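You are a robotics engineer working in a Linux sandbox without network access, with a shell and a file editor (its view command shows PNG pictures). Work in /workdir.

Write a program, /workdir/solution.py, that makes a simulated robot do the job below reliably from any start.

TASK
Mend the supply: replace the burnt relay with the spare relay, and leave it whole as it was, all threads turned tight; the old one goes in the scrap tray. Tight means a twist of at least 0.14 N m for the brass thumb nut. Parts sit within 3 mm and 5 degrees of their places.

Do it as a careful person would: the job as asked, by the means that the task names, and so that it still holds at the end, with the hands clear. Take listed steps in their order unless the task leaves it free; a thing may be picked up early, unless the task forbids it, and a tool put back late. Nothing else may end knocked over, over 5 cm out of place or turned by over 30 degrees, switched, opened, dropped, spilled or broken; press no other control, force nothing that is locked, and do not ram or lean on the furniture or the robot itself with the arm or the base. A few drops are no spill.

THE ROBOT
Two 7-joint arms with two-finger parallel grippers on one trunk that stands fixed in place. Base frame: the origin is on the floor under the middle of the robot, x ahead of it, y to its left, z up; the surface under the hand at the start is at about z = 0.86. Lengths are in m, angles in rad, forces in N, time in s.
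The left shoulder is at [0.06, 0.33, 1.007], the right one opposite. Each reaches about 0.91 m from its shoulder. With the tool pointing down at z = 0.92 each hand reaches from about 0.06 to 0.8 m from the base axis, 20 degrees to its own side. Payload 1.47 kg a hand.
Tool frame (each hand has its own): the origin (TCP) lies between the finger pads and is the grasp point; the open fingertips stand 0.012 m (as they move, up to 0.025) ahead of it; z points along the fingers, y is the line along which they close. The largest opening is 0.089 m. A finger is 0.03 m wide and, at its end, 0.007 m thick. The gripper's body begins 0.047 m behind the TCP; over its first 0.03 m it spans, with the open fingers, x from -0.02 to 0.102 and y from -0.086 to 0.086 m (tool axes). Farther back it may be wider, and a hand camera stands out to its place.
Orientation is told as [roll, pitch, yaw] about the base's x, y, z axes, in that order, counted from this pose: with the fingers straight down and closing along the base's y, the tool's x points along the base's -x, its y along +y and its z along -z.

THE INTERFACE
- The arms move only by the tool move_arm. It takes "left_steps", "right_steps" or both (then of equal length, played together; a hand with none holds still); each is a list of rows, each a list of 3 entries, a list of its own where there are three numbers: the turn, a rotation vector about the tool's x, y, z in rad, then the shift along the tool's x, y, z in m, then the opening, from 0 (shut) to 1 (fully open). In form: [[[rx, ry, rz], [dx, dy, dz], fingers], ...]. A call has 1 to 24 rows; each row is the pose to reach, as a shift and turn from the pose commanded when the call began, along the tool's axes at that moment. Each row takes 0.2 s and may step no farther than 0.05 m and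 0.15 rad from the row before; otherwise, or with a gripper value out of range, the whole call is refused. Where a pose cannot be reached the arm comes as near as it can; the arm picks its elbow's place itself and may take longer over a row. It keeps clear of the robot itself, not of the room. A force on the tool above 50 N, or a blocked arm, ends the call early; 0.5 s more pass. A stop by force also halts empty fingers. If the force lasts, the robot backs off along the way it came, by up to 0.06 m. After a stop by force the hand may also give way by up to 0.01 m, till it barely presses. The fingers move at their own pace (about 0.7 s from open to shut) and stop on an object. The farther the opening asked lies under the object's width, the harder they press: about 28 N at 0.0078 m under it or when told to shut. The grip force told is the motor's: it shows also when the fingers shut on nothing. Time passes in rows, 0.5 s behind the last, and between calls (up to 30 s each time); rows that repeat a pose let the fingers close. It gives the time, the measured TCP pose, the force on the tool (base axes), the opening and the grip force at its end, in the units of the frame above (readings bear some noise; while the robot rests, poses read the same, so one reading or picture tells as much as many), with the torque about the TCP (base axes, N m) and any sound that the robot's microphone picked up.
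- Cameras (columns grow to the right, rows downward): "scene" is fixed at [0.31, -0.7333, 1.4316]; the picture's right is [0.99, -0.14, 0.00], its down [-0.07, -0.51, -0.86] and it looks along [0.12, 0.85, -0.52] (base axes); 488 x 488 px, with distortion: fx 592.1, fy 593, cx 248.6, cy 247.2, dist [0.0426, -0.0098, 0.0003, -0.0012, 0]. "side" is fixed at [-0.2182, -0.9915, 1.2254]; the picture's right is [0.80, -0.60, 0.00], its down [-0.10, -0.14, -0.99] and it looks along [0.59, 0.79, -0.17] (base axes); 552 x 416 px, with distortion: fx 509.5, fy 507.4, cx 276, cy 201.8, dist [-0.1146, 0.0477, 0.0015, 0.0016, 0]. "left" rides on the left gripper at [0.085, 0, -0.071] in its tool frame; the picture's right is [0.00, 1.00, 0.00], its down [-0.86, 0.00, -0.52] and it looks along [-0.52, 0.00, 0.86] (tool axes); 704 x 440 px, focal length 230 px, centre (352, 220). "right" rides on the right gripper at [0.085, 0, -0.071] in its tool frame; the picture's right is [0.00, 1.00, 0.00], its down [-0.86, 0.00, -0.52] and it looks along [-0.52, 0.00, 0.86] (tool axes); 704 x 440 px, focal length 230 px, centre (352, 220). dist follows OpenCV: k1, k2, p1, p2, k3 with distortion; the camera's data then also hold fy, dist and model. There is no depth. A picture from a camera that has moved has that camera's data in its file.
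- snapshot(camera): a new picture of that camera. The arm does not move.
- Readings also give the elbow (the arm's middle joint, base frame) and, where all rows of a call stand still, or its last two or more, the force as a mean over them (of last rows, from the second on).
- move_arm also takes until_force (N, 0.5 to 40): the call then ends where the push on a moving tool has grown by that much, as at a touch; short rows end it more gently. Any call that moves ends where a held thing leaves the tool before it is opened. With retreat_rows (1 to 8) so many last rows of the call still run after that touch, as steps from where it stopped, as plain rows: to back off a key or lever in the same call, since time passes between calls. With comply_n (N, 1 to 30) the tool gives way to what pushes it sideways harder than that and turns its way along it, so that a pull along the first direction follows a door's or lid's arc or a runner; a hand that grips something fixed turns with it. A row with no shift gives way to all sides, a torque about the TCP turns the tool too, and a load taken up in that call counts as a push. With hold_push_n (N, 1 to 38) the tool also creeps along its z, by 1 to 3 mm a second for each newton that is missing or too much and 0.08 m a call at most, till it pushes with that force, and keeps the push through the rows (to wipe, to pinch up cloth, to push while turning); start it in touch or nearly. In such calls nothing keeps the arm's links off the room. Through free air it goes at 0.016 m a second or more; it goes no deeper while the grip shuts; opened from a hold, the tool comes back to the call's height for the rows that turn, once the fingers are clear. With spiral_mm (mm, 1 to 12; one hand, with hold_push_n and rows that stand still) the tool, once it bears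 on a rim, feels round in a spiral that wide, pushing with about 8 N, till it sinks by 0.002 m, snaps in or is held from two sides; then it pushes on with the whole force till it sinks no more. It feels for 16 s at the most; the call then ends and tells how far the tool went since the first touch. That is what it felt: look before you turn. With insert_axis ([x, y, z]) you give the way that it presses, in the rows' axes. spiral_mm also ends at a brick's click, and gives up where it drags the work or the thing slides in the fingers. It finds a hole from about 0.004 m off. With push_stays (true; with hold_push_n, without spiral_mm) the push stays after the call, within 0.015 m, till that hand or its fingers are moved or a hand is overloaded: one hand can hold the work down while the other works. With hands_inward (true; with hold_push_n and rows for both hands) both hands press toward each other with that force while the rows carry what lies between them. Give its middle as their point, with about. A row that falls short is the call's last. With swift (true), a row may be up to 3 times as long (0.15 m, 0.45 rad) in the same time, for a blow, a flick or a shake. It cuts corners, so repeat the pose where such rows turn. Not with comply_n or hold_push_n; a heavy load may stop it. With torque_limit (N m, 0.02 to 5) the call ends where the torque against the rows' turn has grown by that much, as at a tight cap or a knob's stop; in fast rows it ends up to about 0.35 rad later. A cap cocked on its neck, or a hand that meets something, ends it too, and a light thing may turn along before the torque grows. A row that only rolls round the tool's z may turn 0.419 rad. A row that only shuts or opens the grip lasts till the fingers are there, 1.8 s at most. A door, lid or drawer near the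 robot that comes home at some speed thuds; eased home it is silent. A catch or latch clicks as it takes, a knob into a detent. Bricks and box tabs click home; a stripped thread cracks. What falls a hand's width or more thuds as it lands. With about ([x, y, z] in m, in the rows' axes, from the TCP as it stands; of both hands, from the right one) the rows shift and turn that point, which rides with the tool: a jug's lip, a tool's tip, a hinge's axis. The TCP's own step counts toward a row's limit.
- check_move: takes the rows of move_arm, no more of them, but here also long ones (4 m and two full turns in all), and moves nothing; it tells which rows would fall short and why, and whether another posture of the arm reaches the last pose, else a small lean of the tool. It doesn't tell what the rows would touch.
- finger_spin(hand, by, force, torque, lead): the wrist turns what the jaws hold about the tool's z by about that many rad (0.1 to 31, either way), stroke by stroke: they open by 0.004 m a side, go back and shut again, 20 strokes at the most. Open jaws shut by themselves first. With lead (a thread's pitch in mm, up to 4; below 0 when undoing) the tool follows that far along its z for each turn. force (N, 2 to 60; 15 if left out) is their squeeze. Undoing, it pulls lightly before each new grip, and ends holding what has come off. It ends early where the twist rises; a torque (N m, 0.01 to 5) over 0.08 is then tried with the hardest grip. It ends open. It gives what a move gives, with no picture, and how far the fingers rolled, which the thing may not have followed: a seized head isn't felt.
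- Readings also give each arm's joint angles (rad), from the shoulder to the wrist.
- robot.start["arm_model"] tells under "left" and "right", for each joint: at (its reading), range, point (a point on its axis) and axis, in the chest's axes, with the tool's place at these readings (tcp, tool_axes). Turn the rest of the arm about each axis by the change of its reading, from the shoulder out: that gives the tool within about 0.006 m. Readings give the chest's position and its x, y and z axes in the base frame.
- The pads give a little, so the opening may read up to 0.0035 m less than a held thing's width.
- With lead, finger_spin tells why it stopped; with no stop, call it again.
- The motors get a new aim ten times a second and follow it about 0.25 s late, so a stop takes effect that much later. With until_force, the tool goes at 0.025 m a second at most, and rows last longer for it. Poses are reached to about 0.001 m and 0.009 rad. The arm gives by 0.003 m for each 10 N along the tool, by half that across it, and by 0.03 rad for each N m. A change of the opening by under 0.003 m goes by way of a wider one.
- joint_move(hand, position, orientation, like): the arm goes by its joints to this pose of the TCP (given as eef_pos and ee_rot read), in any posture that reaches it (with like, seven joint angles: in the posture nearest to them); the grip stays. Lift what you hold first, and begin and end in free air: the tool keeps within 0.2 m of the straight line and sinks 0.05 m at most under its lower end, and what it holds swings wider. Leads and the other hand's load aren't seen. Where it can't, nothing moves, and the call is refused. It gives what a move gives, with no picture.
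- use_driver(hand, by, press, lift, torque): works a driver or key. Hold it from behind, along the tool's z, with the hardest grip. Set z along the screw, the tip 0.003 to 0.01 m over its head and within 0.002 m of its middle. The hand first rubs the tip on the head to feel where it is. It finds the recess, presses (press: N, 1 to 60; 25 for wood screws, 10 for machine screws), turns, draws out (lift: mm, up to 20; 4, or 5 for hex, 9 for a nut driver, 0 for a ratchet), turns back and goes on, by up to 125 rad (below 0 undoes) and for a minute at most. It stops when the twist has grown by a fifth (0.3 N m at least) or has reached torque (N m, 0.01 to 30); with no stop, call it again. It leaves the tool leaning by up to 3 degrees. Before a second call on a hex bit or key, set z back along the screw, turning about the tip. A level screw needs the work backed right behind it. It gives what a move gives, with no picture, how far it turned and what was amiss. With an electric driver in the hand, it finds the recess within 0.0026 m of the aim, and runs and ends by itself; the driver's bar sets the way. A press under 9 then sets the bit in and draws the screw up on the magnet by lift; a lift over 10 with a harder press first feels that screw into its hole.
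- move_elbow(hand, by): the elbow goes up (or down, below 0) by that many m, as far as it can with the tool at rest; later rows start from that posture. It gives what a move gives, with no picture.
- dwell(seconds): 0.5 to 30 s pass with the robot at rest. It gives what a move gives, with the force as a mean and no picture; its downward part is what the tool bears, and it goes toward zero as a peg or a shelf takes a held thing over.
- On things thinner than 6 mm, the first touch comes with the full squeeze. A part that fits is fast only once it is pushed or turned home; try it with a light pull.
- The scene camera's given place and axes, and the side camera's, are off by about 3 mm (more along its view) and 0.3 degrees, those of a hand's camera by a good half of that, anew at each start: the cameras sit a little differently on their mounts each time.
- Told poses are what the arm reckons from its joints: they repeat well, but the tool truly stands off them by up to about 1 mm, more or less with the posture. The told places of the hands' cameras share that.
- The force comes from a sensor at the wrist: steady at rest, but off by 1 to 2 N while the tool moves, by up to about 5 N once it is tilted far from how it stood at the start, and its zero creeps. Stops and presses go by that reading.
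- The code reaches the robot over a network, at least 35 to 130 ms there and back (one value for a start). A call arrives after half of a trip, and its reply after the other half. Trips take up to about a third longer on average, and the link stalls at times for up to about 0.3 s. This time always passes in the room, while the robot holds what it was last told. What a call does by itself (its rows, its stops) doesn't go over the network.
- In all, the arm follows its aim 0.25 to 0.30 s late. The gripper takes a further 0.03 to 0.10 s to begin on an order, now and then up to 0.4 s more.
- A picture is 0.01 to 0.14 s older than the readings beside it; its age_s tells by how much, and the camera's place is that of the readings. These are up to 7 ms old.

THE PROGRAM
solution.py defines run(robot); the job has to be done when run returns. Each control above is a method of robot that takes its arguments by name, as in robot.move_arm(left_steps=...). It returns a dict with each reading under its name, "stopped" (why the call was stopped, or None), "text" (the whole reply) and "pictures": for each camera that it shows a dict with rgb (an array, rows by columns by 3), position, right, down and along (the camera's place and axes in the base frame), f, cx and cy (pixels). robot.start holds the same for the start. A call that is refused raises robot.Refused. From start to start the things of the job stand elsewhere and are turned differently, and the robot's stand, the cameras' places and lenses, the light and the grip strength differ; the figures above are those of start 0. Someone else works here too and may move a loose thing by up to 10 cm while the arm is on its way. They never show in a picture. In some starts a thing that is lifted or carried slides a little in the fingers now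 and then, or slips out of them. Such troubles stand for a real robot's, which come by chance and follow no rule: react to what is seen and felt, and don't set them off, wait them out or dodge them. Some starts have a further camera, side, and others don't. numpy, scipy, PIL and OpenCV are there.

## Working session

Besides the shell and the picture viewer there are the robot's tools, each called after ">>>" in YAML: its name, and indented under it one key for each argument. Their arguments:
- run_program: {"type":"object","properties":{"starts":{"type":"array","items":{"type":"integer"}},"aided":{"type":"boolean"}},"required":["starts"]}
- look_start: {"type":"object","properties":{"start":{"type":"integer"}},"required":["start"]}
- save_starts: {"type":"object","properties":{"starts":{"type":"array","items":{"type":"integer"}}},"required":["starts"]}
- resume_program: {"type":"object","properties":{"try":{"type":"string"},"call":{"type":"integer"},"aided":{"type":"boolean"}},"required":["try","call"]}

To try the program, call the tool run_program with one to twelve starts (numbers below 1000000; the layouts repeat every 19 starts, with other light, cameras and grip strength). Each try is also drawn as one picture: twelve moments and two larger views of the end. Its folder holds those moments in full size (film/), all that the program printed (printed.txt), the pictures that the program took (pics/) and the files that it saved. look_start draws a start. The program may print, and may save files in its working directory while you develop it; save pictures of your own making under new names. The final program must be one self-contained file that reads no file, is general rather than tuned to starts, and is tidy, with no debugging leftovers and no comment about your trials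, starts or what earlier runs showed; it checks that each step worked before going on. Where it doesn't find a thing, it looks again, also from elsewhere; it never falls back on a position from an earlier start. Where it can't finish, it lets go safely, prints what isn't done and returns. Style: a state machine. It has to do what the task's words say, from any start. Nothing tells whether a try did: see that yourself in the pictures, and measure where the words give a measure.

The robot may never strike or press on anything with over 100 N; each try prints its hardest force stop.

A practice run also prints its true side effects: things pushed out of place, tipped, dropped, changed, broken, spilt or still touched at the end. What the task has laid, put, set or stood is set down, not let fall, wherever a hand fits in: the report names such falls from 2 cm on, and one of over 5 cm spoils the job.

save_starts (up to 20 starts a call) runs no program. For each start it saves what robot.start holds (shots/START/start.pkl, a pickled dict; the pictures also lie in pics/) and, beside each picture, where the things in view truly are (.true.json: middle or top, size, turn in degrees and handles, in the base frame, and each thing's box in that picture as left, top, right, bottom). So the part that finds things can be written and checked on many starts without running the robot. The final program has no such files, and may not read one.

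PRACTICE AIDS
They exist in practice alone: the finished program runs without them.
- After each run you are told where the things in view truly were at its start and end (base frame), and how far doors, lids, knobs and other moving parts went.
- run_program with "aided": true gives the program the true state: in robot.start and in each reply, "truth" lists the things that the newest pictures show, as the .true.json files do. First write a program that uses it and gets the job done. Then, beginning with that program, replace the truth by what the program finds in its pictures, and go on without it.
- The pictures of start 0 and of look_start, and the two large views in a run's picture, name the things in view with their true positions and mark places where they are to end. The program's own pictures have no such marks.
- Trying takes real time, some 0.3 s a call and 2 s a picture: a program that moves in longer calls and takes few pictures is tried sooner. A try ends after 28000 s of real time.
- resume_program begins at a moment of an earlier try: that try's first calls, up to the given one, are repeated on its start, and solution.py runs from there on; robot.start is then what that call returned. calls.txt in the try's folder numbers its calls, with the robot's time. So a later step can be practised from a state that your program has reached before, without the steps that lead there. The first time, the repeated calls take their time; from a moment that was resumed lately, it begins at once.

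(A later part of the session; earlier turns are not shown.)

```bash
cd /workdir; cat src/g_bench.py
```

```text
# -------------------------------------------------------------- the workbench

ALL_ROUND = (-2.3, -0.8, 0.8, 2.3)      # the wrist's twists for looking from all sides


class Workbench:
    """What is where, and the looking and handling that all steps of the job share."""

    def __init__(self, robot):
        readings = dict(robot.start)
        self.arms = [Arm(robot, name, readings) for name in HANDS]
        self.active = self.arms[0]
        self.map = BenchMap()
        self.supply = None
        self.cover = Cover()
        self.nuts = [Nut(1), Nut(-1)]
        self.burnt = Relay("burnt relay", THE_BURNT, Status.FITTED)
        self.spare = Relay("spare relay", THE_SPARE, Status.LOOSE)
        self.tray = Part("scrap tray", THE_TRAY, open_box(TRAY, 0.005, TRAY_FLOOR), Status.LOOSE)
        self.parts = [self.cover, *self.nuts, self.burnt, self.spare, self.tray]
        self.cover_place = None         # kept free for the cover

    @property
    def closed(self):
        return self.cover.status is Status.FITTED

    def place_supply(self, where):
        """Note where the supply stands, and with it all that is fitted to it."""
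        if self.supply is not None and abs(wrap(yaw_of(where) - yaw_of(self.supply))) > math.pi / 2:
            where = where @ HALF_TURN
        self.supply = where
        for part in self.parts:
            if part.status is Status.FITTED:
                part.pose = self.seat_of(part)

    def seat_of(self, part):
        return levelled(self.supply @ part.seat, BENCH + part.seat[2, 3])

    def holder(self, part):
        return next((arm for arm in self.arms if arm.load is part), None)

    def others(self, part):
        """The other parts that lie about."""
        return [other for other in self.parts if other is not part
                and other.pose is not None and other.status not in (Status.HELD, Status.LOST)]

    def obstacles(self, part):
        """All else that stands about, each as a pose and its blocks."""
        things = [(other.pose, other.blocks) for other in self.others(part)]
        return things + [(levelled(self.supply, BENCH), CASE_BLOCKS)]

    # Choosing a hand.

    def engage(self, arm):
        """Give the room over the bench to this arm, and make sure of its camera."""
        self.clear_for(arm)
        if arm.mount is None and self.supply is not None:
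            self.calibrate(arm)
        return arm

    def clear_for(self, arm):
        for other in self.arms:
            if other is not arm:
                other.park()
        self.active = arm

    def nearest_arm(self, place):
        """The arm that best holds its hand over a point."""
        def shortfall(arm):
            tool = arm.with_twist((*place[:2], HOVER), 0.0)
            return min(arm.strain(tool), 50 + 100 * arm.stretch(tool)) + self.arms.index(arm)
        return min(self.arms, key=shortfall)

    def looking_arm(self, place):
        """The arm at work if it is laden or gets over a point, and else the one that does."""
        arm = self.active
        if arm.load or arm.strain(arm.with_twist((*place[:2], HOVER), 0.0)) < math.inf:
            return arm
        return self.nearest_arm(place)

    def calibrate(self, arm):
        shape, base = (COVER_SHAPE, self.cover.seat) if self.closed else (CASE_SHAPE, np.eye(4))
        views = self.looks_round(arm, self.supply[:2, 3], (1.05, 1.01) * 2)
        for view in views:
            self.add_to_map(view)
        loose = [(part.pose, part.blocks) for part in self.others(None)
                 if part.status is Status.LOOSE]
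        arm.mount = calibrate(shape, [view.among(loose) for view in views], self.supply @ base)
        if arm.mount is None:
            self.find_supply(views)
            raise Setback(f"the supply was not where the {arm.name} camera looked for it")

    # Looking.

    def scene(self):
        return View(self.arms[0].call("snapshot", camera="scene")["pictures"]["scene"])

    def looks_round(self, arm, place, heights, distance=0.0):
        """Pictures of a place from all sides, with the hand drawn back by a distance."""
        arm.set_fingers(0.035)
        views = []
        for twist, height in zip(sorted(ALL_ROUND, reverse=bool(arm.twist(arm.tool) > 0)), heights):
            post = arm.with_twist((*place[:2], height), twist) @ pose((distance, 0, 0))
            arm.travel(arm.within_reach(post))
            views.append(arm.look())
        return views

    def add_to_map(self, view):
        tray = self.tray.pose[1, 3] if self.tray.pose is not None else -1.0
        self.map.add(view, self.supply, max(tray + 0.06, self.supply[1, 3] + 0.14))

    def lookouts(self, last):
        """Pictures from one place after another, beginning over the last known one."""
        posts = [(last[:2, 3], twist) for twist in (2.6, 1.3, 0, -1.3, -2.6) if last is not None]
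        posts += [((0.50, y), twist) for y in (-0.3, -0.05, 0.2) for twist in (2.6, 0.5, -1.6)]
        for (x, y), twist in posts:
            place = (np.clip(x, 0.35, 0.66), np.clip(y, -0.5, 0.3))
            arm = self.looking_arm(place)
            self.clear_for(arm)
            arm.travel(arm.within_reach(arm.with_twist((*place, 1.1), twist)))
            yield arm.look()

    def search(self, name, kind, z, last, views):
        """Find a thing that stands upright in these pictures, or else in new ones."""
        views, more = list(views), self.lookouts(last)
        while True:
            places = kind.agreed(views[-5:], z)
            if places:
                return places[0] if last is None else min(places, key=lambda p: apart(p, last))
            views.append(next(more, None))
            if views[-1] is None:
                raise Setback(f"the {name} is nowhere to be seen")

    def find_supply(self, views):
        kind, z = (THE_COVER, BENCH + CASE[2]) if self.closed else (THE_CASE, BENCH)
        self.place_supply(levelled(self.search("supply", kind, z, self.supply, views), BENCH))

    def find_standing(self, part, views):
        part.pose = self.search(part.name, part.kind, BENCH, part.pose, views)

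    def locate(self, part):
        """Find a part wherever it has come to lie, in ever wider circles."""
        taken = [other.centre for other in self.others(part)
                 if other not in (self.tray, self.cover)]
        tried, views = list(taken), [self.scene()]
        for view in self.lookouts(part.pose):
            views.append(view)
            spots = part.finder.spots(views[-6:])
            for spot in sorted(spots, key=lambda point: math.dist(point, part.centre))[:3]:
                near = math.dist(spot[:2], part.centre[:2]) < 0.02 + 0.05 * len(views)
                borne = spot[2] < BENCH + 0.045 or gap_to(self.supply, CASE, spot) < part.size[0]
                if near and borne and all(math.dist(spot, other) > 0.015 for other in tried):
                    tried.append(spot)
                    where = self.examine(part, spot)
                    if where is not None and all(
                            math.dist(part.lying(where).centre, other) > 0.01 for other in taken):
                        return where
        raise Setback(f"the {part.name} is nowhere to be seen")

    def examine(self, part, spot):
        """The pose of a part that lies about this point, any way up; None if it is not there."""
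        arm = self.looking_arm(spot)
        with suppress(Setback):     # the part may hide what the camera is checked against
            self.engage(arm)
        views = [view.among(self.obstacles(part))
                 for view in self.looks_round(arm, spot, [HOVER + 0.02] * 4, 0.02)]
        fit = part.finder.lying_at(views, spot)
        if fit and part is self.cover:
            fit = by_slots(views, fit.pose)
        if fit is None:
            return None
        where = pins_down(views, fit.pose) if isinstance(part, Relay) else fit.pose
        return part.kind.shape.settled(where)

    def past_load(self, arm, view):
        """The picture without what the held part hides."""
        if not arm.load:
            return view
        low, high = block(arm.load.size + 0.004, z=-0.002)
        return view.without(carry(arm.held, corners(low, high)))

    def look_at_supply(self, arm):
        """Measure the supply's place from where the hand is, and return the picture."""
        view = arm.look()
        kind, base = (THE_COVER, self.cover.seat) if self.closed else (THE_CASE, np.eye(4))
        fit = kind.near(self.past_load(arm, view), self.supply @ base, 0.014, 0.08, NEARLY_LEVEL)
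        if not fit or fit.doubt > 0.0006:
            self.find_supply([self.scene(), view])
            raise Setback("the supply has moved")
        self.place_supply(fit.pose @ inverse(base))
        return view

    def look_at(self, part, arm):
        """Measure a part's place from where the hand is.  It is lost if it is not there."""
        if part.status is Status.FITTED:
            self.look_at_supply(arm)
            return
        view = self.past_load(arm, arm.look())
        fit = part.kind.near(view.among(self.obstacles(part)), part.pose, 0.015, 0.3)
        if fit:
            part.pose = fit.pose
        elif part is self.tray:
            self.find_standing(part, [self.scene(), view])
            raise Setback("the tray has moved")
        elif not part.just_found:
            part.status = Status.LOST
            raise Setback(f"the {part.name} is not where it was")

    def look_at_load(self, arm):
        """Measure how the held part sits in the fingers."""
        fit = arm.load.kind.near(arm.look(), arm.held, 0.004, 0.0, ANY_WAY)
        if fit:
            arm.grasp = inverse(fit.pose) @ arm.tool

    # Planning.

    def gaps(self, part, points):
        """How near each point comes to anything but the part; a gap under it counts sixfold."""
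        least = 6 * (points[:, 2] - BENCH)
        for where, blocks in self.obstacles(part):
            local = carry(inverse(where), points)[:, None]
            low, high = np.moveaxis(np.array(blocks), 1, 0)
            outside = np.maximum(low - local, local - high) * (1, 1, 6)
            gaps = np.linalg.norm(np.maximum(outside, 0), axis=2) + np.minimum(outside.max(2), 0)
            least = np.minimum(least, gaps.min(1))
        return least

    def clearance(self, part, tool, grasp):
        """How near the barely open hand comes to anything else."""
        return self.gaps(part, carry(tool, hand_points(part.span(grasp) + LEAST_ROOM))).min()

    def opening_for(self, part, grasp):
        """An opening that shares out the play between the two sides of each finger."""
        gap = self.clearance(part, part.pose @ grasp, grasp)
        return part.span(grasp) + np.clip(gap + LEAST_ROOM / 2, LEAST_ROOM, FINGER_ROOM)

    def awkwardness(self, part, arm, tool, grasp):
        """The cost of having the hand at this pose.  The camera is best on the robot's side."""
        cost = arm.strain(tool) + 0.3 * tool[0, 0] + 5 * tilt_of(tool)
        if cost < math.inf:
            gap = self.clearance(part, tool, grasp)
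            cost += 400 * max(0.0, 0.012 - gap) + 5000 * max(0.0, 0.002 - gap)
        return cost

    def onward(self, part, arm, grasp, goals):
        """The best of the goals for a part that is held so, and the cost of going there."""
        here = arm.twist(part.pose @ grasp if arm.load is not part else arm.tool)

        def cost(goal):
            tool = goal @ grasp
            if not (tilt_of(tool) < 0.6 if part is self.burnt else part.is_square(grasp)):
                return math.inf
            return arm.strain(tool) + 0.3 * tool[0, 0] + 0.15 * abs(arm.twist(tool) - here)
        best = min(goals, key=cost)
        return best, cost(best)

    def choose_grasp(self, part, goals):
        def cost(choice):
            arm, grasp = choice
            tool = part.pose @ grasp
            total = self.awkwardness(part, arm, tool, grasp)
            total += min(self.onward(part, arm, grasp, goals)[1], 5.0)
            total += 0.5 * (part.width(grasp) != part.width(DOWN)) + abs(grasp[2, 1])
            total += 3 * (part.quarters == 1 and grasp[2, 0] > 0.5)     # bad for turning it up
            aside, _, ahead = carry(inverse(tool), part.centre)
            total += 100 * abs(aside) + 30 * max(0.0, ahead - 0.022)
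            total += 20 * part.times_blocked(tool)
            total += 2 * (arm is not self.active) if part.just_found else self.arms.index(arm)
            return total
        best = min(((arm, grasp) for grasp in part.grasps() for arm in self.arms), key=cost)
        if cost(best) == math.inf:
            raise Setback(f"the {part.name} is out of reach")
        return best

    def can_turn(self, part, arm, where, margin=0.0):
        """Whether an arm can give a part that lies so a quarter turn toward upright."""
        trial = part.lying(where)
        grasp, turned = trial.tipping(arm.azimuth(pose(trial.centre)))
        start, end = where @ grasp, shifted(turned @ grasp, z=0.012)
        return (trial.bottom < BENCH + 0.002 and turned[2, 2] - where[2, 2] > 0.9
                and abs(arm.twist(start)) < 0.35 and arm.strain(start) < math.inf
                and not part.times_blocked(start)
                and arm.stretch(start) > LEAST_STRETCH + margin
                and arm.stretch(shifted(end, z=0.02)) < FULL_STRETCH - margin
                and all(self.clearance(part, tool, grasp) > 0.006 + margin / 2
                        for tool in (start, end)))

    def way_out(self, part):
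        """The short level move that leaves the most room round a part that is wedged."""
        shape = part.kind.shape

        def worth(where):
            room = max(self.clearance(part, where @ grasp, grasp)
                       for grasp in part.lying(where).pinches(LEANS[:1]))
            way = np.linspace(carry(part.pose, shape.corners), carry(where, shape.corners), 4)
            clashes = self.gaps(part, way.reshape(-1, 3) + 0.003 * UP) < -0.0005
            return min(room, 0.01) - 2 * clashes.mean()

        shifts = raised(np.vstack([circle(0.015, 12), circle(0.03, 16)]), 0.0)
        places = (shape.moved(part.pose, shift, turn * UP)
                  for shift in shifts for turn in (0.0, -0.5, 0.5))
        return max(places, key=worth) @ inverse(part.pose)

    def leeway(self, part, place, room):
        """By how much a place is farther from all else than it should be."""
        big = part is self.cover
        keep_off = [(other.pose, other.size, 0.045) for other in self.others(part)
                    if other.status is Status.LOOSE]
        keep_off.append((self.supply, (CASE[0], CASE[1] + 0.03), 0.02 if big else 0.045))
        if not big and self.closed and self.spare.status is not Status.FITTED:
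            keep_off.append((self.cover_place, COVER, 0.05))
        points = carry(place, part.footprint)
        return min([self.map.grid.read(room, points).min() - (0.012 if big else 0.025)]
                   + [gap_to(where, size, points).min() - gap for where, size, gap in keep_off])

    def free_place(self, part, arm, grasp, next_arm):
        """The handiest bare place for a part that one arm holds so and that the next will take.

        A part that is tipped over is laid with its top toward an arm that can turn it up.
        """
        def remoteness(cell):
            return 4 * math.dist(cell, part.centre[:2]) + 20 * max(0.0, cell[0] - self.supply[0, 3])

        room, cells = self.map.room(), self.map.grid.points[::4, ::4].reshape(-1, 2)
        to_turn = part.quarters > 0 and part is not self.burnt
        spins = part.SIDES if part.quarters else 8
        lies = [part.kind.shape.lie(part.quarters, 2 * math.pi * k / spins) for k in range(spins)]
        twist = arm.twist(part.pose @ grasp)
        best = (math.inf, None)
        for cell in sorted(cells[self.map.grid.read(room, cells) > 0.012], key=remoteness):
            if remoteness(cell) - 0.3 > best[0]:
                break
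            for taker, lie in product(self.arms if to_turn else [next_arm], lies):
                place = level(*cell, BENCH, taker.azimuth(level(*cell, 0))) @ lie
                tool, leeway = place @ grasp, self.leeway(part, place, room)
                cost = (remoteness(cell) + 30 * max(0.0, 0.025 - leeway) + 1000 * max(0.0, -leeway)
                        + 0.15 * abs(arm.twist(tool) - twist) + (taker is not next_arm)
                        + taker.strain(taker.with_twist(tool[:3, 3], 0.0)))
                if leeway < -0.01 or cost - 0.3 > best[0]:
                    continue
                if to_turn and not self.can_turn(part, taker, place, 0.008):
                    cost += 100
                if cost - 0.3 < best[0]:
                    cost += self.awkwardness(part, arm, tool, grasp)
                    best = min(best, (cost, place), key=lambda entry: entry[0])
        if best[1] is None:
            raise Setback(f"there is no free place for the {part.name}")
        return best[1]

    # Taking and putting.

    def descend(self, arm, target):
        """Come down onto a pose from above; false if something is in the way."""
        above = drawn_up(target, arm.tool[2, 3] - target[2, 3])
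        if apart(arm.tool, above) > 0.004:
            arm.move(above)
        return arm.move(target, 0.005, until_force=6.0)["stopped"] is None

    def over_case(self, arm, tool):
        """Hover with the hand turned as it is at this pose, where the camera sees all the case."""
        post = arm.within_reach(level(*self.supply[:2, 3], HOVER + 0.025, yaw_of(tool)) @ DOWN)
        self.skirt_case(arm, post)
        arm.travel(post)

    def skirt_case(self, arm, target):
        """Carry a relay round the crowded half of the open case, if that lies on its way."""
        if isinstance(arm.load, Relay) and not self.closed:
            start, end = carry(inverse(self.supply), [arm.tool[:3, 3], target[:3, 3]])
            crowded = level(-0.065, 0, 0), (0.09, CASE[1] + 0.02)
            if gap_to(*crowded, np.linspace(start, end)).min() == 0:
                side = math.copysign(0.10, start[1] + end[1] - 0.03)
                for x in np.clip((start[0], end[0]), -0.13, SOCKET[0]):
                    arm.hover(arm.with_twist(carry(self.supply, (x, side, 0)), arm.twist(arm.tool)))

    def grip(self, part, goals):
        """Take up a part with the hand that is best for going on to one of the goals."""
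        arm, grasp = self.choose_grasp(part, goals)
        cramped = self.clearance(part, part.pose @ grasp, grasp) < 0.0015
        if cramped and part.just_found and part is not self.cover and part.drags < 3:
            part.status = Status.WEDGED
            raise Setback(f"there is no room for the fingers round the {part.name}")
        self.engage(arm).set_fingers(self.opening_for(part, grasp))
        if part is self.burnt and part.status is Status.FITTED:
            self.over_case(arm, part.pose @ grasp)
        else:
            arm.hover(part.pose @ grasp)
        self.look_at(part, arm)
        if part.status is Status.LOOSE and (part.pose @ grasp)[2, 3] < HOVER - 0.07:
            self.approach(arm, part, grasp, 0.05)
            self.look_at(part, arm)
        if arm.strain(part.pose @ grasp) == math.inf:
            raise Setback(f"the {part.name} has moved out of this hand's reach")
        self.pick_up(arm, part, grasp)
        return arm

    def approach(self, arm, part, grasp, height):
        """Come down to this height over a grasp."""
        if not self.descend(arm, drawn_up(part.pose @ grasp, height)):
            part.blocked += either_way(arm.tool)
            self.give_up_grasp(arm, part)
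            raise Setback(f"something bars the way to the {part.name}")

    def pick_up(self, arm, part, grasp):
        self.approach(arm, part, grasp, 0.005)
        arm.ease_to(part.pose @ grasp, 0.0007)
        arm.set_fingers(0.0)
        if not part.width(grasp) - 0.004 < arm.width < part.span(grasp) + 0.002:
            arm.set_fingers(max(arm.width + LEAST_ROOM, self.opening_for(part, grasp)))
            self.give_up_grasp(arm, part)
            raise Setback(f"the fingers did not close on the {part.name}")
        pull = 20.0 if part is self.burnt and part.status is Status.FITTED else 9.0
        part.just_found, part.blocked, part.drags = False, [], 0
        arm.take(part, part.pose)
        if not arm.draw_out(0.018, pull):
            self.let_go(arm, Status.LOST)
            raise Setback(f"the {part.name} holds fast")

    def give_up_grasp(self, arm, part):
        if part.status is Status.LOOSE:
            part.status = Status.LOST
        arm.withdraw()

    def fetch(self, part, goals):
        """Get a part into a hand, and return that with a goal that it reaches.

        If it reaches none, the part is put aside to be taken anew, and there is no hand.
        """
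        arm = self.holder(part) or self.grip(part, goals)
        goal, cost = self.onward(part, arm, arm.grasp, goals)
        if cost < math.inf:
            return arm, goal
        self.put_aside(arm, self.nearest_arm(goals[0][:2, 3]))
        return None, None

    def put_aside(self, arm, next_arm):
        part = arm.load
        part.pose = arm.held
        self.set_down(arm, self.free_place(part, arm, arm.grasp, next_arm))
        if part.quarters:
            part.status = Status.LOST       # it may roll or topple
        else:
            self.look_at(part, arm)

    def offer(self, arm, seated):
        """Line up the held part just over its seat, and lower it until it touches."""
        if not self.descend(arm, shifted(seated, z=0.021)):
            self.start_afresh(arm, f"the {arm.load.name} met something on its way down")
        arm.ease_to(shifted(seated, z=0.016))
        arm.feel_down(0.02)

    def start_afresh(self, arm, reason):
        """After a fit that failed, put the part aside to be examined and gripped anew."""
        part = arm.load
        self.put_aside(arm, arm)
        part.status = Status.LOST
        raise Setback(reason)

    def set_down(self, arm, place):
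        """Lower the held part until it stands on something, and only then let go."""
        part = arm.load
        self.skirt_case(arm, place)
        arm.hover(place @ arm.grasp)
        if part is self.cover:
            self.look_at_load(arm)
        self.land(arm, place)

    def land(self, arm, place):
        part, tool = arm.load, place @ arm.grasp
        ground = part.kind.shape.bottom(place)
        fingers = carry(tool, hand_points(arm.width))[:, 2].min()
        tool = shifted(tool, z=max(0.0, ground - fingers))
        if apart(arm.tool, tool) > 0.004:
            arm.move(at_height(tool, arm.tool[2, 3]))
        touched = arm.move(shifted(tool, z=0.008), 0.005, until_force=5.0)["stopped"]
        if not (touched or arm.feel_down(0.02)) or arm.tool[2, 3] - tool[2, 3] > 0.015:
            self.map.strike(place)
            raise Setback(f"the {part.name} found no footing")
        self.let_go(arm, Status.LOOSE)
        part.pose = shifted(place, *(part.pose - place)[:2, 3])

    def let_go(self, arm, status):
        opening = arm.width + FINGER_ROOM
        arm.unload(status)
        arm.set_fingers(opening)
        arm.withdraw()
```

```bash
cd /workdir; cat src/e_arm.py src/f_parts.py
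```

```text
# ----------------------------------------------------------------------- arms

HOVER = 0.985           # the height of the TCP at which an empty hand clears all on the bench
HEADROOM = 0.953        # and the height at which what it carries does
FULL_STRETCH = 0.643    # from shoulder to wrist
EASY_STRETCH = 0.630
LEAST_STRETCH = 0.215
FULL_TWIST = 2.9        # of the wrist, counted from where the camera is on the far side
UPPER_ARM, FOREARM, WRIST_DROP, WRIST_OFFSET = 0.2977, 0.3512, 0.247, 0.076


def drawn_up(tool, height):
    """The tool's pose so much higher, on a way that runs edgeways with its pads."""
    way = UP - tool[2, 1] * tool[:3, 1]
    return shifted(tool, *way * height / way[2])


class Setback(Exception):
    """A step did not work out."""


class Refusal(Setback):
    """The robot would not carry out an order."""


class Arm:
    """One arm with its gripper and its camera."""

    def __init__(self, robot, name, readings):
        self.robot, self.name, self.readings = robot, name, readings
        self.shoulder = SHOULDER[name]
        self.opening = FULL_OPENING     # as ordered
        self.mount = None               # the camera's true place against its told one
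        self.load = None                # the part in the fingers
        self.grasp = None               # the tool's pose in that part's frame
        self.source = None              # the tool's pose where it took that part
        self.parked = False

    @property
    def tool(self):
        turn = Rotation.from_euler("xyz", self.readings[f"{self.name}_ee_rot"]).as_rotvec()
        return pose(self.readings[f"{self.name}_eef_pos"], turn) @ DOWN

    @property
    def width(self):
        return self.readings[f"{self.name}_gripper_width"]

    @property
    def twisting(self):
        """The twist on the tool, counter-clockwise as seen from above."""
        return self.readings[f"{self.name}_moment"][2]

    @property
    def held(self):
        """The pose of the part in the fingers."""
        return self.tool @ inverse(self.grasp)

    @property
    def cruise(self):
        """The height at which the hand clears all on the bench with what it holds."""
        hanging = self.tool[2, 3] - self.load.kind.shape.bottom(self.held) if self.load else 0.0
        return max(HOVER, HEADROOM + hanging)

    def call(self, control, **arguments):
        try:
            reply = getattr(self.robot, control)(**arguments)
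        except self.robot.Refused as refusal:
            raise Refusal(f"{control} was refused: {refusal}") from refusal
        self.readings.update(reply)
        if self.load and self.width < self.load.width(self.grasp) - 0.005:
            part = self.unload(Status.LOST)
            self.rest()
            self.set_fingers(0.035)
            raise Setback(f"the {part.name} slipped out of the fingers")
        return reply

    def take(self, part, where):
        """Note that a part at this pose is in the hand, where the pads have centred it."""
        held = inverse(self.tool) @ where
        self.grasp = inverse(shifted(held, y=-carry(held, part.kind.shape.centre)[1]))
        self.load, self.source, part.status = part, self.tool, Status.HELD

    def unload(self, status):
        """Note that the held part leaves the hand where it is now, and return it."""
        part = self.load
        part.pose, part.status = self.held, status
        self.load = self.grasp = None
        return part

    # What the arm can reach.

    def azimuth(self, tool):
        return math.atan2(tool[1, 3] - self.shoulder[1], tool[0, 3] - self.shoulder[0])

    def twist(self, tool):
        return wrap(yaw_of(tool) - self.azimuth(tool) - math.pi)

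    def with_twist(self, position, twist):
        """The pose of the tool that points down at this place, with the wrist so turned."""
        return level(*position, twist + self.azimuth(pose(position)) + math.pi) @ DOWN

    def wrist(self, tool):
        along = tool[:3, 2]
        flange = tool[:3, 3] - WRIST_DROP * along - self.shoulder
        outward = flange - (flange @ along) * along
        return flange - WRIST_OFFSET * outward / np.linalg.norm(outward)

    def stretch(self, tool):
        return float(np.linalg.norm(self.wrist(tool)))

    def strain(self, tool):
        """How unwelcome it is to work at this pose; infinite where it cannot be done."""
        stretch = max(self.stretch(tool), self.stretch(at_height(tool, HOVER)))
        crowding = tool[1, 3] * -np.sign(self.shoulder[1])      # on the other arm's side
        if (not LEAST_STRETCH < stretch < FULL_STRETCH or abs(self.twist(tool)) > FULL_TWIST
                or crowding > 0.21 or tool[2, 2] > 0):
            return math.inf
        return max(0.0, stretch - EASY_STRETCH) * 200

    def within_reach(self, tool):
        """The pose, drawn in toward the shoulder as far as it has to be."""
        while self.stretch(tool) > FULL_STRETCH:
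            tool = shifted(tool, *-0.002 * heading(self.azimuth(tool)))
        return tool

    def posture(self, tool):
        """Joint angles with the elbow upright, which keeps it off the wall and the other arm."""
        wrist = self.wrist(tool)
        span = min(np.linalg.norm(wrist), 0.648)
        bend = math.acos((UPPER_ARM ** 2 + FOREARM ** 2 - span ** 2) / (2 * UPPER_ARM * FOREARM))
        lift = math.acos((UPPER_ARM ** 2 + span ** 2 - FOREARM ** 2) / (2 * UPPER_ARM * span))
        second = math.atan2(math.hypot(*wrist[:2]), wrist[2]) - lift - 0.177
        fourth = math.pi + 0.4 - bend
        azimuth = self.azimuth(tool)
        sixth = math.pi - second - fourth + math.asin(tool[:2, 2] @ heading(azimuth))
        last = self.twist(tool) * (1 if self.name == "left" else -1)
        return [-azimuth, second, 0.0, fourth, 0.0, sixth, last]

    # Moving.

    def play(self, steps, **options):
        """Run poses, each told in the frame of the tool as it stands."""
        rows = [[turn_of(step).tolist(), step[:3, 3].tolist(), self.opening / FULL_OPENING]
                for step in steps]
        self.parked = False
        return self.call("move_arm", **{f"{self.name}_steps": rows}, **options)

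    def move(self, target, step=0.03, **options):
        """Go straight to a nearby pose."""
        change = inverse(self.tool) @ target
        shift, turn = change[:3, 3], turn_of(change)
        needed = max(np.linalg.norm(shift) / step, np.linalg.norm(turn) / 0.12)
        count = min(max(1, math.ceil(needed)), 24)
        return self.play([pose(shift * k / count, turn * k / count)
                          for k in range(1, count + 1)], **options)

    def rise(self, height, step=0.03, **options):
        """Go up or down by so much, and leave the aim otherwise as it is."""
        return self.move(shifted(self.tool, z=height), step, **options)

    def feel_down(self, depth, force=3.0):
        """Sink gently by this depth at the most; true if something was touched."""
        return self.rise(-depth, 0.0015, until_force=force)["stopped"] is not None

    def draw_out(self, height, force):
        """Rise gently by this height; if something holds back with this force, sink again."""
        start = self.tool
        free = self.rise(height, 0.002, until_force=force)["stopped"] is None
        if not free:
            self.move(start)
        return free

    def snap_in(self, force):
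        """Press straight down with this force; true if something was heard to snap home."""
        return "snap" in self.rise(-0.03, 0.002, until_force=force)["text"]

    def feel_round(self, force, millimetres):
        """Feel for a hole in a spiral and press home with this force; true if one was found."""
        reply = self.play([np.eye(4)] * 2, hold_push_n=force, spiral_mm=millimetres)
        return "it sank" in reply["text"]

    def is_caught(self, way):
        """Whether the held part is stopped on both sides when it is moved a little along a way."""
        middle = self.tool
        stops = [self.move(shifted(middle, *side * way), 0.0006, until_force=3.0)["stopped"]
                 for side in (0.0045, -0.0045)]
        self.move(middle)
        return all(stops)

    def ease_to(self, target, tolerance=0.0004):
        """Come down onto a pose in short steps, each of which mends what is left of the error."""
        for height in (0.004, 0.002, 0.0, 0.0, 0.0):
            self.move(drawn_up(target, height), 0.015)
            turned = abs(wrap(yaw_of(self.tool) - yaw_of(target)))
            if height == 0 and apart(self.tool, target) < tolerance and turned < 10 * tolerance:
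                break

    def withdraw(self):
        height = self.cruise - self.tool[2, 3]
        if height > 0.004:
            above = shifted(self.tool, z=height) if self.load else drawn_up(self.tool, height)
            self.move(self.within_reach(above))

    def hover(self, target):
        """Go to the place over a pose, or as near to it as the arm reaches."""
        self.travel(self.within_reach(at_height(target, self.cruise)))

    def travel(self, target):
        """Go to a pose at or above the cruising height, by legs short enough to be straight.

        A load is carried slowly, so that it is not thrown far if it slips.
        """
        self.withdraw()
        start, step = self.tool, 0.012 if self.load else 0.03
        first, last = (np.clip(self.twist(tool), -3.0, 3.0) for tool in (start, target))
        distance = np.linalg.norm(target[:3, 3] - start[:3, 3])
        if distance < 0.04 and abs(last - first) < 0.3:
            self.move(target, step)
        else:
            legs = math.ceil(max(distance / 0.15, abs(last - first) / 2 if self.load else 1))
            for share in np.arange(1, legs + 1) / legs:
                position = start[:3, 3] + share * (target[:3, 3] - start[:3, 3])
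                via = self.within_reach(self.with_twist(position, first + share * (last - first)))
                via = target if share == 1 else via
                if self.load or not self.swing(via):
                    self.move(via, step)
                    self.swing(via)
        if np.linalg.norm(self.tool[:3, 3] - target[:3, 3]) > 0.01:
            raise Setback(f"the {self.name} hand did not get where it was sent")

    def swing(self, target):
        """Go to a pose by the joints, into the upright posture; false if that is refused."""
        self.parked = False
        angles = Rotation.from_matrix((target @ DOWN)[:3, :3]).as_euler("xyz")
        with suppress(Refusal):
            self.call("joint_move", hand=self.name, position=target[:3, 3].tolist(),
                      orientation=angles.tolist(), like=self.posture(target))
            return True
        return False

    def park(self):
        """Hold the hand high on its own side, looking at the bench."""
        if not self.parked:
            side = np.sign(self.shoulder[1])
            self.travel(self.with_twist((0.40, 0.34 * side, 1.27), 2.4 * side))
            self.parked = True

    def roll(self, angle, lead=0.0, **options):
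        """Turn about the tool's axis, clockwise as seen from above, and advance along it."""
        count = max(1, math.ceil(abs(angle) / 0.41))
        return self.play([pose((0, 0, lead * k / count), (0, 0, angle * k / count))
                          for k in range(1, count + 1)], **options)

    def set_fingers(self, opening):
        self.opening = min(opening, FULL_OPENING)
        self.play([np.eye(4)])

    def rest(self):
        self.call("dwell", seconds=0.5)

    # Looking.

    def view(self, picture):
        return View(picture, self.mount, self.width, self.tool)

    def look(self):
        if not self.parked:
            self.rest()
        return self.view(self.call("snapshot", camera=self.name)["pictures"][self.name])


# ---------------------------------------------------------------------- parts

class Status(Enum):
    FITTED = auto()     # at its place in the supply
    HELD = auto()
    LOOSE = auto()      # lying at a known place
    WEDGED = auto()     # lying where the fingers do not get round it
    LOST = auto()       # fallen or moved, and not yet found again
    SCRAPPED = auto()


def open_box(size, wall, floor):
    length, width, height = size
    return ([block((length, width, floor))]
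            + [block((wall, width, height), x=side * (length - wall) / 2) for side in (-1, 1)]
            + [block((length, wall, height), y=side * (width - wall) / 2) for side in (-1, 1)])


# What the hand has to keep clear of in and on the case.
CASE_BLOCKS = (
    open_box(CASE, WALL, 0.007)
    + [block((0.020, 0.018, CASE[2]), side * 0.089) for side in (-1, 1)]            # lugs
    + [block((0.005, 0.005, STUD_TOP), side * STUD_X) for side in (-1, 1)]
    + [block((0.04, 0.014, 0.04), side * 0.05, -side * 0.067) for side in (-1, 1)]  # terminals
    + [block((0.048, 0.061, 0.050), -0.048, 0.0185),                                # transformer
       block((0.061, 0.036, 0.039), -0.048, 0.0185),                                # its coil
       block((0.042, 0.018, 0.036), -0.048, -0.0355),                               # capacitors
       block((0.025, 0.032, SOCKET[2] + PINS), SOCKET[0])])

PAD_WIDTH = 0.030
FINGER_ROOM = 0.014     # how much wider than a part the fingers open
LEAST_ROOM = 0.006      # and how much in a tight spot
TIPPING_LEAN = 1.1      # of the hand that takes a part in order to turn it up


def hand_points(opening):
    """Points all over the low parts of the gripper and its camera, in the tool's frame."""
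    tip = fingertip_lead(opening)
    finger = [(x, opening / 2 + share * (0.007 + max(0.0, 0.25 * back - 0.002)), tip - back)
              for x in np.linspace(-0.5, 0.5, 5) * PAD_WIDTH for share in (0, 1)
              for back in np.arange(0, 0.07, 0.006)]
    body = [(x, y, -0.047) for x in (-0.02, 0.0, 0.02) for y in np.arange(0, 0.076, 0.0125)]
    body += [(x, y, -0.047) for x in np.arange(0.042, 0.103, 0.015) for y in (0.0, 0.015, 0.03)]
    body += list(product((-0.035, -0.055), (0.0, 0.016), (-0.084, -0.1, -0.12)))    # a box behind
    wrist = [(0.045 * x, 0.045 * abs(y), z) for x, y in circle(1, 8) for z in (-0.1, -0.15, -0.2)]
    half = np.array(finger + body + wrist)
    return np.vstack([half, half * (1, -1, 1)])


# How the hand may stand to a part: its lean, and its shift across the pads.
LEANS = [(lean, 0.0) for lean in (0.0, -0.2, 0.2, -0.35, 0.35, -0.5, 0.5)]
STANCES = LEANS + [(0.0, -0.009), (0.0, 0.009)]
# Changes to a grasp that get the fingers into tight spots: aside, less deep, and aslant.
VARIANTS = [pose((shift, 0, 0.015 - back), (slant, 0, 0)) @ pose((0, 0, -0.015))
            for shift in (0, -0.009, 0.009, -0.018, 0.018)
            for back in (0, 0.008, 0.014) for slant in (0, -0.2, 0.2)]


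class Part:
    """A thing to be handled.  seat is its place in the supply's frame, where it has one."""

    SIDES = 4           # from which it can be gripped
    GRIP = 0.0          # the height of the TCP in the part's frame when it is held squarely
    SEAT_PLAY = 0.002   # how high over its seat it may be, and still count as being there

    def __init__(self, name, kind, blocks, status, seat=None):
        self.name, self.kind, self.blocks, self.status, self.seat = name, kind, blocks, status, seat
        self.finder = kind      # for when it may lie any way up
        self.size = np.ptp(np.vstack(blocks), axis=0)
        cells = Grid(-self.size[:2] / 2, self.size[:2] / 2 + 1e-6, self.size[0] / 10).points
        self.footprint = raised(cells.reshape(-1, 2), 0.0)
        self.pose = None
        self.just_found = False
        self.blocked = []       # the tool's poses where it was stopped on the way to it
        self.drags = 0          # since it was last in a hand

    @property
    def centre(self):
        return carry(self.pose, self.kind.shape.centre)

    @property
    def quarters(self):
        """By how many quarter turns it is tipped over."""
        return round(2 * math.acos(np.clip(self.pose[2, 2], -1, 1)) / math.pi)

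    @property
    def bottom(self):
        return self.kind.shape.bottom(self.pose)

    def times_blocked(self, tool):
        return sum(np.allclose(tool, stop, atol=0.1) and tool[2, 3] < stop[2, 3] + 0.002
                   for stop in self.blocked)

    def lying(self, where):
        """A copy at another pose, to plan with."""
        part = copy.copy(self)
        part.pose = where
        return part

    def width(self, grasp):
        """Between the pads; the last block is the one that is gripped."""
        return np.ptp(self.blocks[-1], axis=0)[np.argmax(np.abs(grasp[:3, 1]))]

    def span(self, grasp):
        """The opening with which the pads would just graze it on their way down."""
        return self.width(grasp)

    def is_square(self, grasp):
        """Whether a grasp is good enough to fit the part with."""
        return grasp[2, 2] < -0.995 and math.dist(grasp[:3, 3], (0, 0, self.GRIP)) < 0.005

    def from_above(self, stances):
        """Grasps all round the part's top, which lean about the middle of the pads."""
        pads = pose((0, 0, 0.012))
        return [level(0, 0, self.GRIP, 2 * math.pi * k / self.SIDES) @ DOWN
                @ pads @ pose((shift, 0, 0), (0, lean, 0)) @ inverse(pads)
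                for lean, shift in stances for k in range(self.SIDES)]

    def pinch(self, closing, lean, shift=0.0):
        """A grasp on the part as it lies, with the lower corner of the pads just off the ground."""
        along = closing * closing[2] - UP
        along /= np.linalg.norm(along)
        tool = np.eye(4)
        tool[:3, :3] = np.column_stack([np.cross(closing, along), closing, along])
        tool = tool @ pose(turn=(0, lean, 0))
        across = tool[:3, 0] * (1 if tool[2, 0] >= 0 else -1)
        corner = self.centre - across * PAD_WIDTH * max(0.0, 0.5 - abs(lean) / 1.6)
        corner[2] = max(self.centre[2] - 0.012, self.bottom + 0.002 + 0.02 * abs(closing[2]))
        tool[:3, 3] = corner + across * PAD_WIDTH / 2 - tool[:3, 2] * fingertip_lead(0.022)
        return inverse(self.pose) @ tool @ pose((shift, 0, 0))

    def pinches(self, stances):
        closings = [self.pose[:3, :2] @ way for way in circle(1, self.SIDES)]
        closings += [self.pose[:3, 2], -self.pose[:3, 2]]
        return [self.pinch(closing, *stance)
                for closing in closings if abs(closing[2]) < 0.6 for stance in stances]

    def tipping(self, azimuth):
        """The grasp for a quarter turn away from an arm at this azimuth, and the pose after it."""
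        rightward = np.append(heading(azimuth - math.pi / 2), 0.0)
        closing = max((self.pose[:3, :2] @ way for way in circle(1, self.SIDES)), key=rightward.dot)
        turned = pose(self.centre, -closing * math.pi / 2) @ shifted(self.pose, *-self.centre)
        turned = shifted(turned, z=BENCH - self.lying(turned).bottom)
        return self.pinch(closing, TIPPING_LEAN), turned


class Cover(Part):
    SIDES, GRIP = 2, 0.030

    def __init__(self):
        super().__init__("cover", THE_COVER, [block(COVER), block(HANDLE, z=COVER[2])],
                         Status.FITTED, level(0, 0, CASE[2]))
        self.finder = THE_HANDLE

    @property
    def quarters(self):
        """None to speak of: however it leans, the hand that has its handle rights it."""
        return 0

    def grasps(self):
        return self.from_above(LEANS[:5])


class Relay(Part):
    GRIP, SEAT_PLAY = 0.047, 0.0035
    BODY = np.array(list(product(*np.linspace(*RELAY_BODY, 8).T)))

    def __init__(self, name, kind, status):
        super().__init__(name, kind, [block(RELAY)], status, level(*SOCKET))

    def bite(self, grasp):
        """For each point of its body that comes between the pads, how far off their middle."""
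        x, y, z = carry(inverse(grasp), self.BODY).T
        return np.abs(y[(np.abs(x) < PAD_WIDTH / 2) & (z < fingertip_lead(self.width(grasp)))])

    def span(self, grasp):
        return max(self.width(grasp), 2 * self.bite(grasp).max(initial=0.0))

    def grasps(self):
        standing = self.from_above(STANCES) if self.quarters == 0 else []
        if self.pose[2, 2] > 0.98 and not self.just_found:
            return standing
        pinches = [pinch @ variant for pinch in self.pinches(LEANS) for variant in VARIANTS]
        return standing + [pinch for pinch in pinches if len(self.bite(pinch)) > len(self.BODY) / 6]


class Nut(Part):
    SIDES, GRIP, SEAT_PLAY = 16, 0.0275, 0.008

    def __init__(self, side):
        super().__init__("nut", A_NUT, [block((2 * NUT_RADIUS, 2 * NUT_RADIUS, NUT_HEIGHT))],
                         Status.FITTED, level(side * STUD_X, 0, CASE[2] + COVER[2]))
        self.rise = 0.0         # how far up its stud it is
        self.tight = True

    def grasps(self):
        standing = self.from_above(STANCES[:1] + STANCES[-2:]) if self.pose[2, 2] > 0.98 else []
        return standing + self.pinches(STANCES)
```

```bash
cd /workdir; cat src/a_base.py; cat dev/h_wedge.py; cat dev/wrap.py; cat dev/drop.sh
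```

```text
"""Replace the burnt relay of a bench supply with the spare one.

The job runs as a state machine over what is known of the parts (see Job).  Each
part is found by fitting a model of its edges to the pictures.  It is looked at
again just before it is gripped or set down, and every step is checked by sight
or touch before the next one begins.
"""
import copy
import math
from collections import Counter, namedtuple
from contextlib import suppress
from enum import Enum, auto
from itertools import combinations, product

import cv2
import numpy as np
from scipy import ndimage
from scipy.optimize import least_squares
from scipy.signal import detrend
from scipy.spatial.transform import Rotation

# ---------------------------------------------------------------------- sizes
# Lengths are in metres.  A part's frame has its origin in the middle of its
# underside, with z up and x along the supply's long side.

BENCH = 0.86                        # height of the bench top
CASE = (0.200, 0.120, 0.064)
WALL = 0.003
COVER = (0.200, 0.120, 0.003)
HANDLE = (0.060, 0.014, 0.020)
STUD_X, STUD_TOP = 0.086, 0.077     # the studs, in the case's frame
SOCKET = (0.036, 0.0, 0.0137)       # a relay that is plugged in, likewise
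RELAY = (0.021, 0.028, 0.0415)      # with its pins
PINS = 0.0065                       # their length
PIN_ROWS, PIN_PITCH = (-0.0065, 0.0065), 0.0052
NUT_RADIUS, NUT_HEIGHT = 0.011, 0.013
COLLAR_RADIUS, COLLAR = 0.0065, 0.004   # the nut's narrow lower end
PITCH = 0.0008
TRAY = (0.129, 0.099, 0.030)
TRAY_FLOOR = 0.004

HANDS = ("right", "left")
SHOULDER = {"right": np.array([0.06, -0.33, 1.007]), "left": np.array([0.06, 0.33, 1.007])}
FULL_OPENING = 0.0888
DOWN = np.diag([-1.0, 1.0, -1.0, 1.0])      # the tool's axes at zero roll, pitch and yaw
HALF_TURN = np.diag([-1.0, -1.0, 1.0, 1.0])


# ---------------------------------------------------------------------- poses

def pose(position=(0, 0, 0), turn=(0, 0, 0)):
    """A 4 x 4 pose from a position and a rotation vector."""
    matrix = np.eye(4)
    matrix[:3, :3] = Rotation.from_rotvec(turn).as_matrix()
    matrix[:3, 3] = position
    return matrix


def level(x, y, z, yaw=0.0):
    return pose((x, y, z), (0, 0, yaw))


def shifted(matrix, x=0.0, y=0.0, z=0.0):
    """The pose moved along the base's axes."""
    return pose((x, y, z)) @ matrix


def at_height(matrix, z):
    return shifted(matrix, z=z - matrix[2, 3])


def levelled(matrix, z):
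    return level(matrix[0, 3], matrix[1, 3], z, yaw_of(matrix))


def either_way(matrix):
    """Both poses in which a part that is alike end for end fills a place."""
    return [matrix, matrix @ HALF_TURN]


def inverse(matrix):
    return np.linalg.inv(matrix)


def carry(matrix, points):
    """Points of a frame, told in the frame that holds it."""
    return np.asarray(points, float) @ matrix[:3, :3].T + matrix[:3, 3]


def raised(points, z):
    """Points of a level plane at this height."""
    return np.insert(points, 2, z, axis=-1)


def turn_of(matrix):
    return Rotation.from_matrix(matrix[:3, :3]).as_rotvec()


def yaw_of(matrix):
    return math.atan2(-matrix[0, 1], matrix[1, 1])


def tilt_of(matrix):
    return math.acos(min(1.0, abs(matrix[2, 2])))


def heading(angle):
    return np.array([math.cos(angle), math.sin(angle)])


def wrap(angle, period=2 * math.pi):
    return (angle + period / 2) % period - period / 2


def apart(a, b):
    """The level distance between two poses."""
    return float(np.linalg.norm(a[:2, 3] - b[:2, 3]))


def block(size, x=0.0, y=0.0, z=0.0):
    """The low and the high corner of a box that stands at this place."""
    half = np.array([size[0] / 2, size[1] / 2, 0.0])
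    return np.array([-half, half + (0, 0, size[2])]) + (x, y, z)


def corners(low, high):
    return np.array([(x, y, z) for x in (low[0], high[0]) for y in (low[1], high[1])
                     for z in (low[2], high[2])])


def entries(points, eye, blocks):
    """At what share of their way the lines from points to an eye enter each block, or nan."""
    sight = eye - points
    ends = (np.array(blocks)[:, :, None] - points) / np.where(sight == 0, 1e-9, sight)
    enter, leave = ends.min(1).max(2), ends.max(1).min(2)
    return np.where(enter < leave, enter, np.nan)


def fingertip_lead(opening):
    """How far the fingertips stand ahead of the TCP; the fingers swing on links."""
    return math.sqrt(0.055 ** 2 - (opening / 2 - 0.0089) ** 2) - 0.030


def _hook(proxy):
    rng = np.random.default_rng(int(abs(proxy.start['left_eef_pos'][1]) * 1e4) + int(abs(proxy.start['right_eef_pos'][0]) * 1e4))
    Job.MOST_VISITS = 99; count = [0]
    _rec = Job.recover
    def recover(self, part):
        try: _rec(self, part)
        finally:
            name = [n for n in proxy.truth if part.name.split()[0] in n and 'case' not in n][0]
            c = min(proxy.truth[name], key=lambda t: math.dist(t[0], part.centre))
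            print(f"{part.status.name[:3]} {math.degrees(math.acos(min(1, max(-1, part.pose[2, 2])))):.0f}/{c[2]} e{1000 * math.dist(c[0], part.centre):.0f} {np.round(1000 * carry(inverse(self.supply), c[0])).astype(int)}")
    Job.recover = recover
    _way = Workbench.way_out
    def way(self, part):
        r = _way(self, part); print('way', np.round(1000 * carry(inverse(self.supply), carry(r, part.centre))[:2]).astype(int), round(math.degrees(yaw_of(r)))); return r
    Workbench.way_out = way
    def scrap(self, relay):
        arm = self.holder(relay) or self.grip(relay, self.places_in_tray(relay))
        arm.withdraw(); count[0] += 1
        if count[0] > 6 or proxy.clock > 1500:
            print('END'); self.finish(); raise _Stop
        p = carry(self.supply, (rng.uniform(-0.03, 0.07), rng.choice((-1, 1)) * rng.uniform(0.03, 0.042), 0))
        c = carry(arm.held, relay.kind.shape.centre); low = relay.kind.shape.bottom(arm.held)
        arm.move(shifted(arm.tool, *(p - c)[:2]), 0.015)
        arm.rise(0.93 - low, until_force=4.0)
        arm.unload(Status.LOST); arm.set_fingers(arm.width + 0.008); arm.withdraw(); print('DROP')
    Job.scrap_relay = scrap
    global print
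    _p = print
    def print(*a, **k):
        if a and isinstance(a[0], str) and 'file' not in k: a = (a[0].replace('SCRAP_RELAY: ', '').replace('there is no room for the fingers round the burnt relay', 'WEDGED').replace(' the burnt relay', '')[:40],) + a[1:]
        _p(*a, **k)
_HOOKS.append(_hook)


# ===== development wrapper (not part of the final program) =====
import sys as _sys, json as _json, traceback as _tb, time as _time, pickle as _pickle
_LOG = None
def _log(*a):
    print(*a, file=_LOG, flush=True)
def _sh(T): return f"[{T[0,3]:.4f} {T[1,3]:.4f} {T[2,3]:.4f} yaw {math.degrees(yaw_of(T)):.2f} tilt {math.degrees(tilt_of(T)):.2f}]"
class _Proxy:
    def __init__(s, robot):
        s.r = robot; s.start = robot.start; s.Refused = robot.Refused; s.truth = {}; s.n = 0; s.pics = 0; s.clock = 0; s.job = None; s.part = None; s.after = None
        s.note(robot.start)
    def note(s, r):
        seen = {}
        for t in r.get('truth') or []:
            seen.setdefault(t['name'], []).append(t)
        for name, ts in seen.items():
            if name in ('scrap', 'supply leaflet', 'black tool tray'): continue
            now = [(t['centre'], t['yaw'], t['tilt']) for t in ts]
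            s.truth[name] = now
    def __getattr__(s, name):
        f = getattr(s.r, name)
        def call(**k):
            try: r = f(**k)
            except s.Refused as e:
                _log('   REFUSED', name, e); raise
            s.n += 1; s.clock = r.get('clock', s.clock); s.note(r)
            h = k.get('hand') or ('left' if 'left_steps' in k or k.get('camera') == 'left' else 'right')
            opt = {a: b for a, b in k.items() if a not in ('left_steps', 'right_steps', 'hand', 'like', 'position', 'orientation')}
            if name == 'move_arm':
                last = k[h + '_steps'][-1]; opt['n'] = len(k[h + '_steps']); opt['rz'] = round(last[0][2], 3); opt['d'] = [round(1000 * x, 1) for x in last[1]]; opt['o'] = round(last[2] * 88.8, 1)
            if name == 'snapshot':
                s.pics += 1
                _log(f"  {s.n} t={s.clock} SNAP#{s.pics} {k['camera']} truth", {a[:11]: b for a, b in s.truth.items() if any(t['name'] == a for t in r.get('truth') or [])})
            elif name != 'dwell':
                _log(f"  {s.n} t={r['clock']} {name[:5]} {h[0]} {opt} p={r[h+'_eef_pos']} r={r[h+'_ee_rot']} F={r[h+'_ft_force']} M={r[h+'_moment']} w={r[h+'_gripper_width']} g={r[h+'_gripper_force']}" + (f" el={r['left_elbow'][1]}" if h == 'left' else ''))
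            for ln in ([] if name == 'snapshot' else r['text'].split('\n')):
                if ln.strip() and not any(ln.startswith(x) for x in ('clock', 'left_', 'right_', 'chest', 'head pan', 'left joints', 'right joints', 'stops so far')): _log('      >', ln[:260])
            if s.clock > 1900: _log('STOPPED BY DEV LIMIT'); raise _Stop
            return s.after(name, k, r) if s.after else r
        return call
def _trace(cls, name, fmt):
    f = getattr(cls, name)
    def g(*a, **k):
        r = f(*a, **k); _log('    ' + fmt(r, *a, **k)); return r
    setattr(cls, name, g)
_KN = {id(v): k for k, v in list(globals().items()) if isinstance(v, Kind)}
_run = run
_RESUME = None
class _Pk(_pickle.Pickler):
    def persistent_id(s, o):
        if isinstance(o, Kind): return 'g:' + _KN[id(o)]
        if isinstance(o, _Proxy): return 'robot'
        if isinstance(o, View): return 'none'
        if isinstance(o, type) and globals().get(o.__name__) is o and o.__module__ == Job.__module__: return 'g:' + o.__name__
        if isinstance(o, Status): return 's:' + o.name
def _load(blob, proxy):
    import io, base64, zlib
    class U(_pickle.Unpickler):
        def persistent_load(s, i): return proxy if i == 'robot' else None if i == 'none' else Status[i[2:]] if i[0] == 's' else globals()[i[2:]]
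    return U(io.BytesIO(zlib.decompress(base64.b64decode(blob)))).load()
def _dump(job, proxy):
    import io, base64, zlib
    f = io.BytesIO(); d = dict(job.__dict__)
    for a in job.arms:
        for k in ('pictures', 'arm_model', 'truth'): a.readings.pop(k, None)
    _Pk(f).dump((d, None, proxy.n, proxy.truth))
    open(f'state_{proxy.n}.txt', 'wb').write(base64.b64encode(zlib.compress(f.getvalue())))
class _Stop(BaseException): pass
_HOOKS = []
def run(robot):
    global _LOG, print
    _LOG = open('log.txt', 'w'); proxy = _Proxy(robot); meta = open('views.jsonl', 'w')
    _print = print
    def print(*a, file=None, **k):
        _print(*a, file=_LOG, flush=True)
        if file is None: _print(f"t={proxy.clock}", *a)
    _near = Kind.near; depth = [0]
    def near(self, view, where, *a, **k):
        fit = _near(self, view, where, *a, **k)
        if not depth[0]: _log('    near', _KN[id(self)], 'from', _sh(where), '->', f"{_sh(fit.pose)} s={fit.support:.2f} n={fit.seen:.0f} d={1000*fit.doubt:.2f}" if fit else 'NONE')
        return fit
    Kind.near = near
    _any = Kind.anywhere
    def anywhere(self, view, *a):
        depth[0] += 1
        try: return _any(self, view, *a)
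        finally: depth[0] -= 1
    Kind.anywhere = anywhere
    _look = Arm.look
    def look(self):
        v = _look(self)
        meta.write(_json.dumps(dict(pic=proxy.pics, call=proxy.n, hand=self.name, width=self.width, tool=self.tool.tolist(), mount=None if self.mount is None else self.mount.tolist(), load=self.load and self.load.name, grasp=None if self.grasp is None else self.grasp.tolist(), truth=proxy.truth, state=proxy.state, part=proxy.part and proxy.part.name, supply=None if proxy.job.supply is None else proxy.job.supply.tolist())) + '\n'); meta.flush()
        return v
    Arm.look = look
    _trace(Workbench, 'search', lambda r, s, name, *a, **k: f"search {name} -> {_sh(r)}")
    _trace(Workbench, 'locate', lambda r, s, part, *a, **k: f"locate {part.name} -> {_sh(r)} centre {np.round(carry(r, part.kind.shape.centre), 4)} axis {np.round(r[:3, 2], 2)}")
    _trace(Workbench, 'examine', lambda r, s, part, spot: f"examine {part.name} {np.round(spot, 3)} -> " + ('NONE' if r is None else _sh(r)))
    _trace(Kind, 'lying_at', lambda r, s, *a: 'lying_at ' + ('NONE' if r is None else f's={r.support:.2f} n={r.seen:.0f}'))
    _trace(Workbench, 'free_place', lambda r, s, part, *a: f"free_place {part.name} -> {_sh(r)}")
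    _trace(Workbench, 'choose_grasp', lambda r, s, part, *a: f"grasp {part.name} {r[0].name} {_sh(r[1])} clear {1000 * s.clearance(part, part.pose @ r[1], r[1]):.1f}")
    _trace(Workbench, 'look_at_load', lambda r, s, arm, *a: f"load in tool {_sh(inverse(arm.grasp))}")
    _trace(Workbench, 'calibrate', lambda r, s, arm: f"mount {arm.name} {np.round(arm.mount[:3,3]*1000,2)} {np.round(turn_of(arm.mount)*1000,1)}")
    for hook in _HOOKS: hook(proxy)
    for st in State:
        if hasattr(Job, st.name.lower()):
            def mk(f, st):
                def g(self, part):
                    proxy.state = st.name; proxy.job = self; proxy.part = part; _log(f"=== {st.name} {part and part.name} t={proxy.clock} call {proxy.n}"); _dump(self, proxy); return f(self, part)
                return g
            setattr(Job, st.name.lower(), mk(getattr(Job, st.name.lower()), st))
    if hasattr(Job, 'height_over_seat'): _trace(Job, 'height_over_seat', lambda r, s, part, *a: f"height {part.name} {1000 * r:.2f}")
    try:
        if _RESUME:
            d, name, proxy.n, proxy.truth = _load(_RESUME, proxy); job = Job.__new__(Job); job.__dict__.update(d); proxy.clock = robot.start.get('clock', 0)
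            job.run()
        else: _run(proxy)
    except _Stop: pass
    except Exception:
        _log(_tb.format_exc()); _print(_tb.format_exc()[-150:])
    _log('END', proxy.clock, proxy.truth)
    if proxy.job is not None: cv2.imwrite('map.png', (np.clip(proxy.job.map.votes, 0, 5) * 50).astype(np.uint8)[::-1, ::-1])
#!/bin/bash
# drop.sh SEED STATE...   (env RES="TRY CALL")
cd /workdir; s=$1; shift
(cat dev/h_drop.py; echo "_SEED = $s; _DROPS = '$*'.split()") > /tmp/hook.py
HOOK=/tmp/hook.py ./build.sh $RES
```

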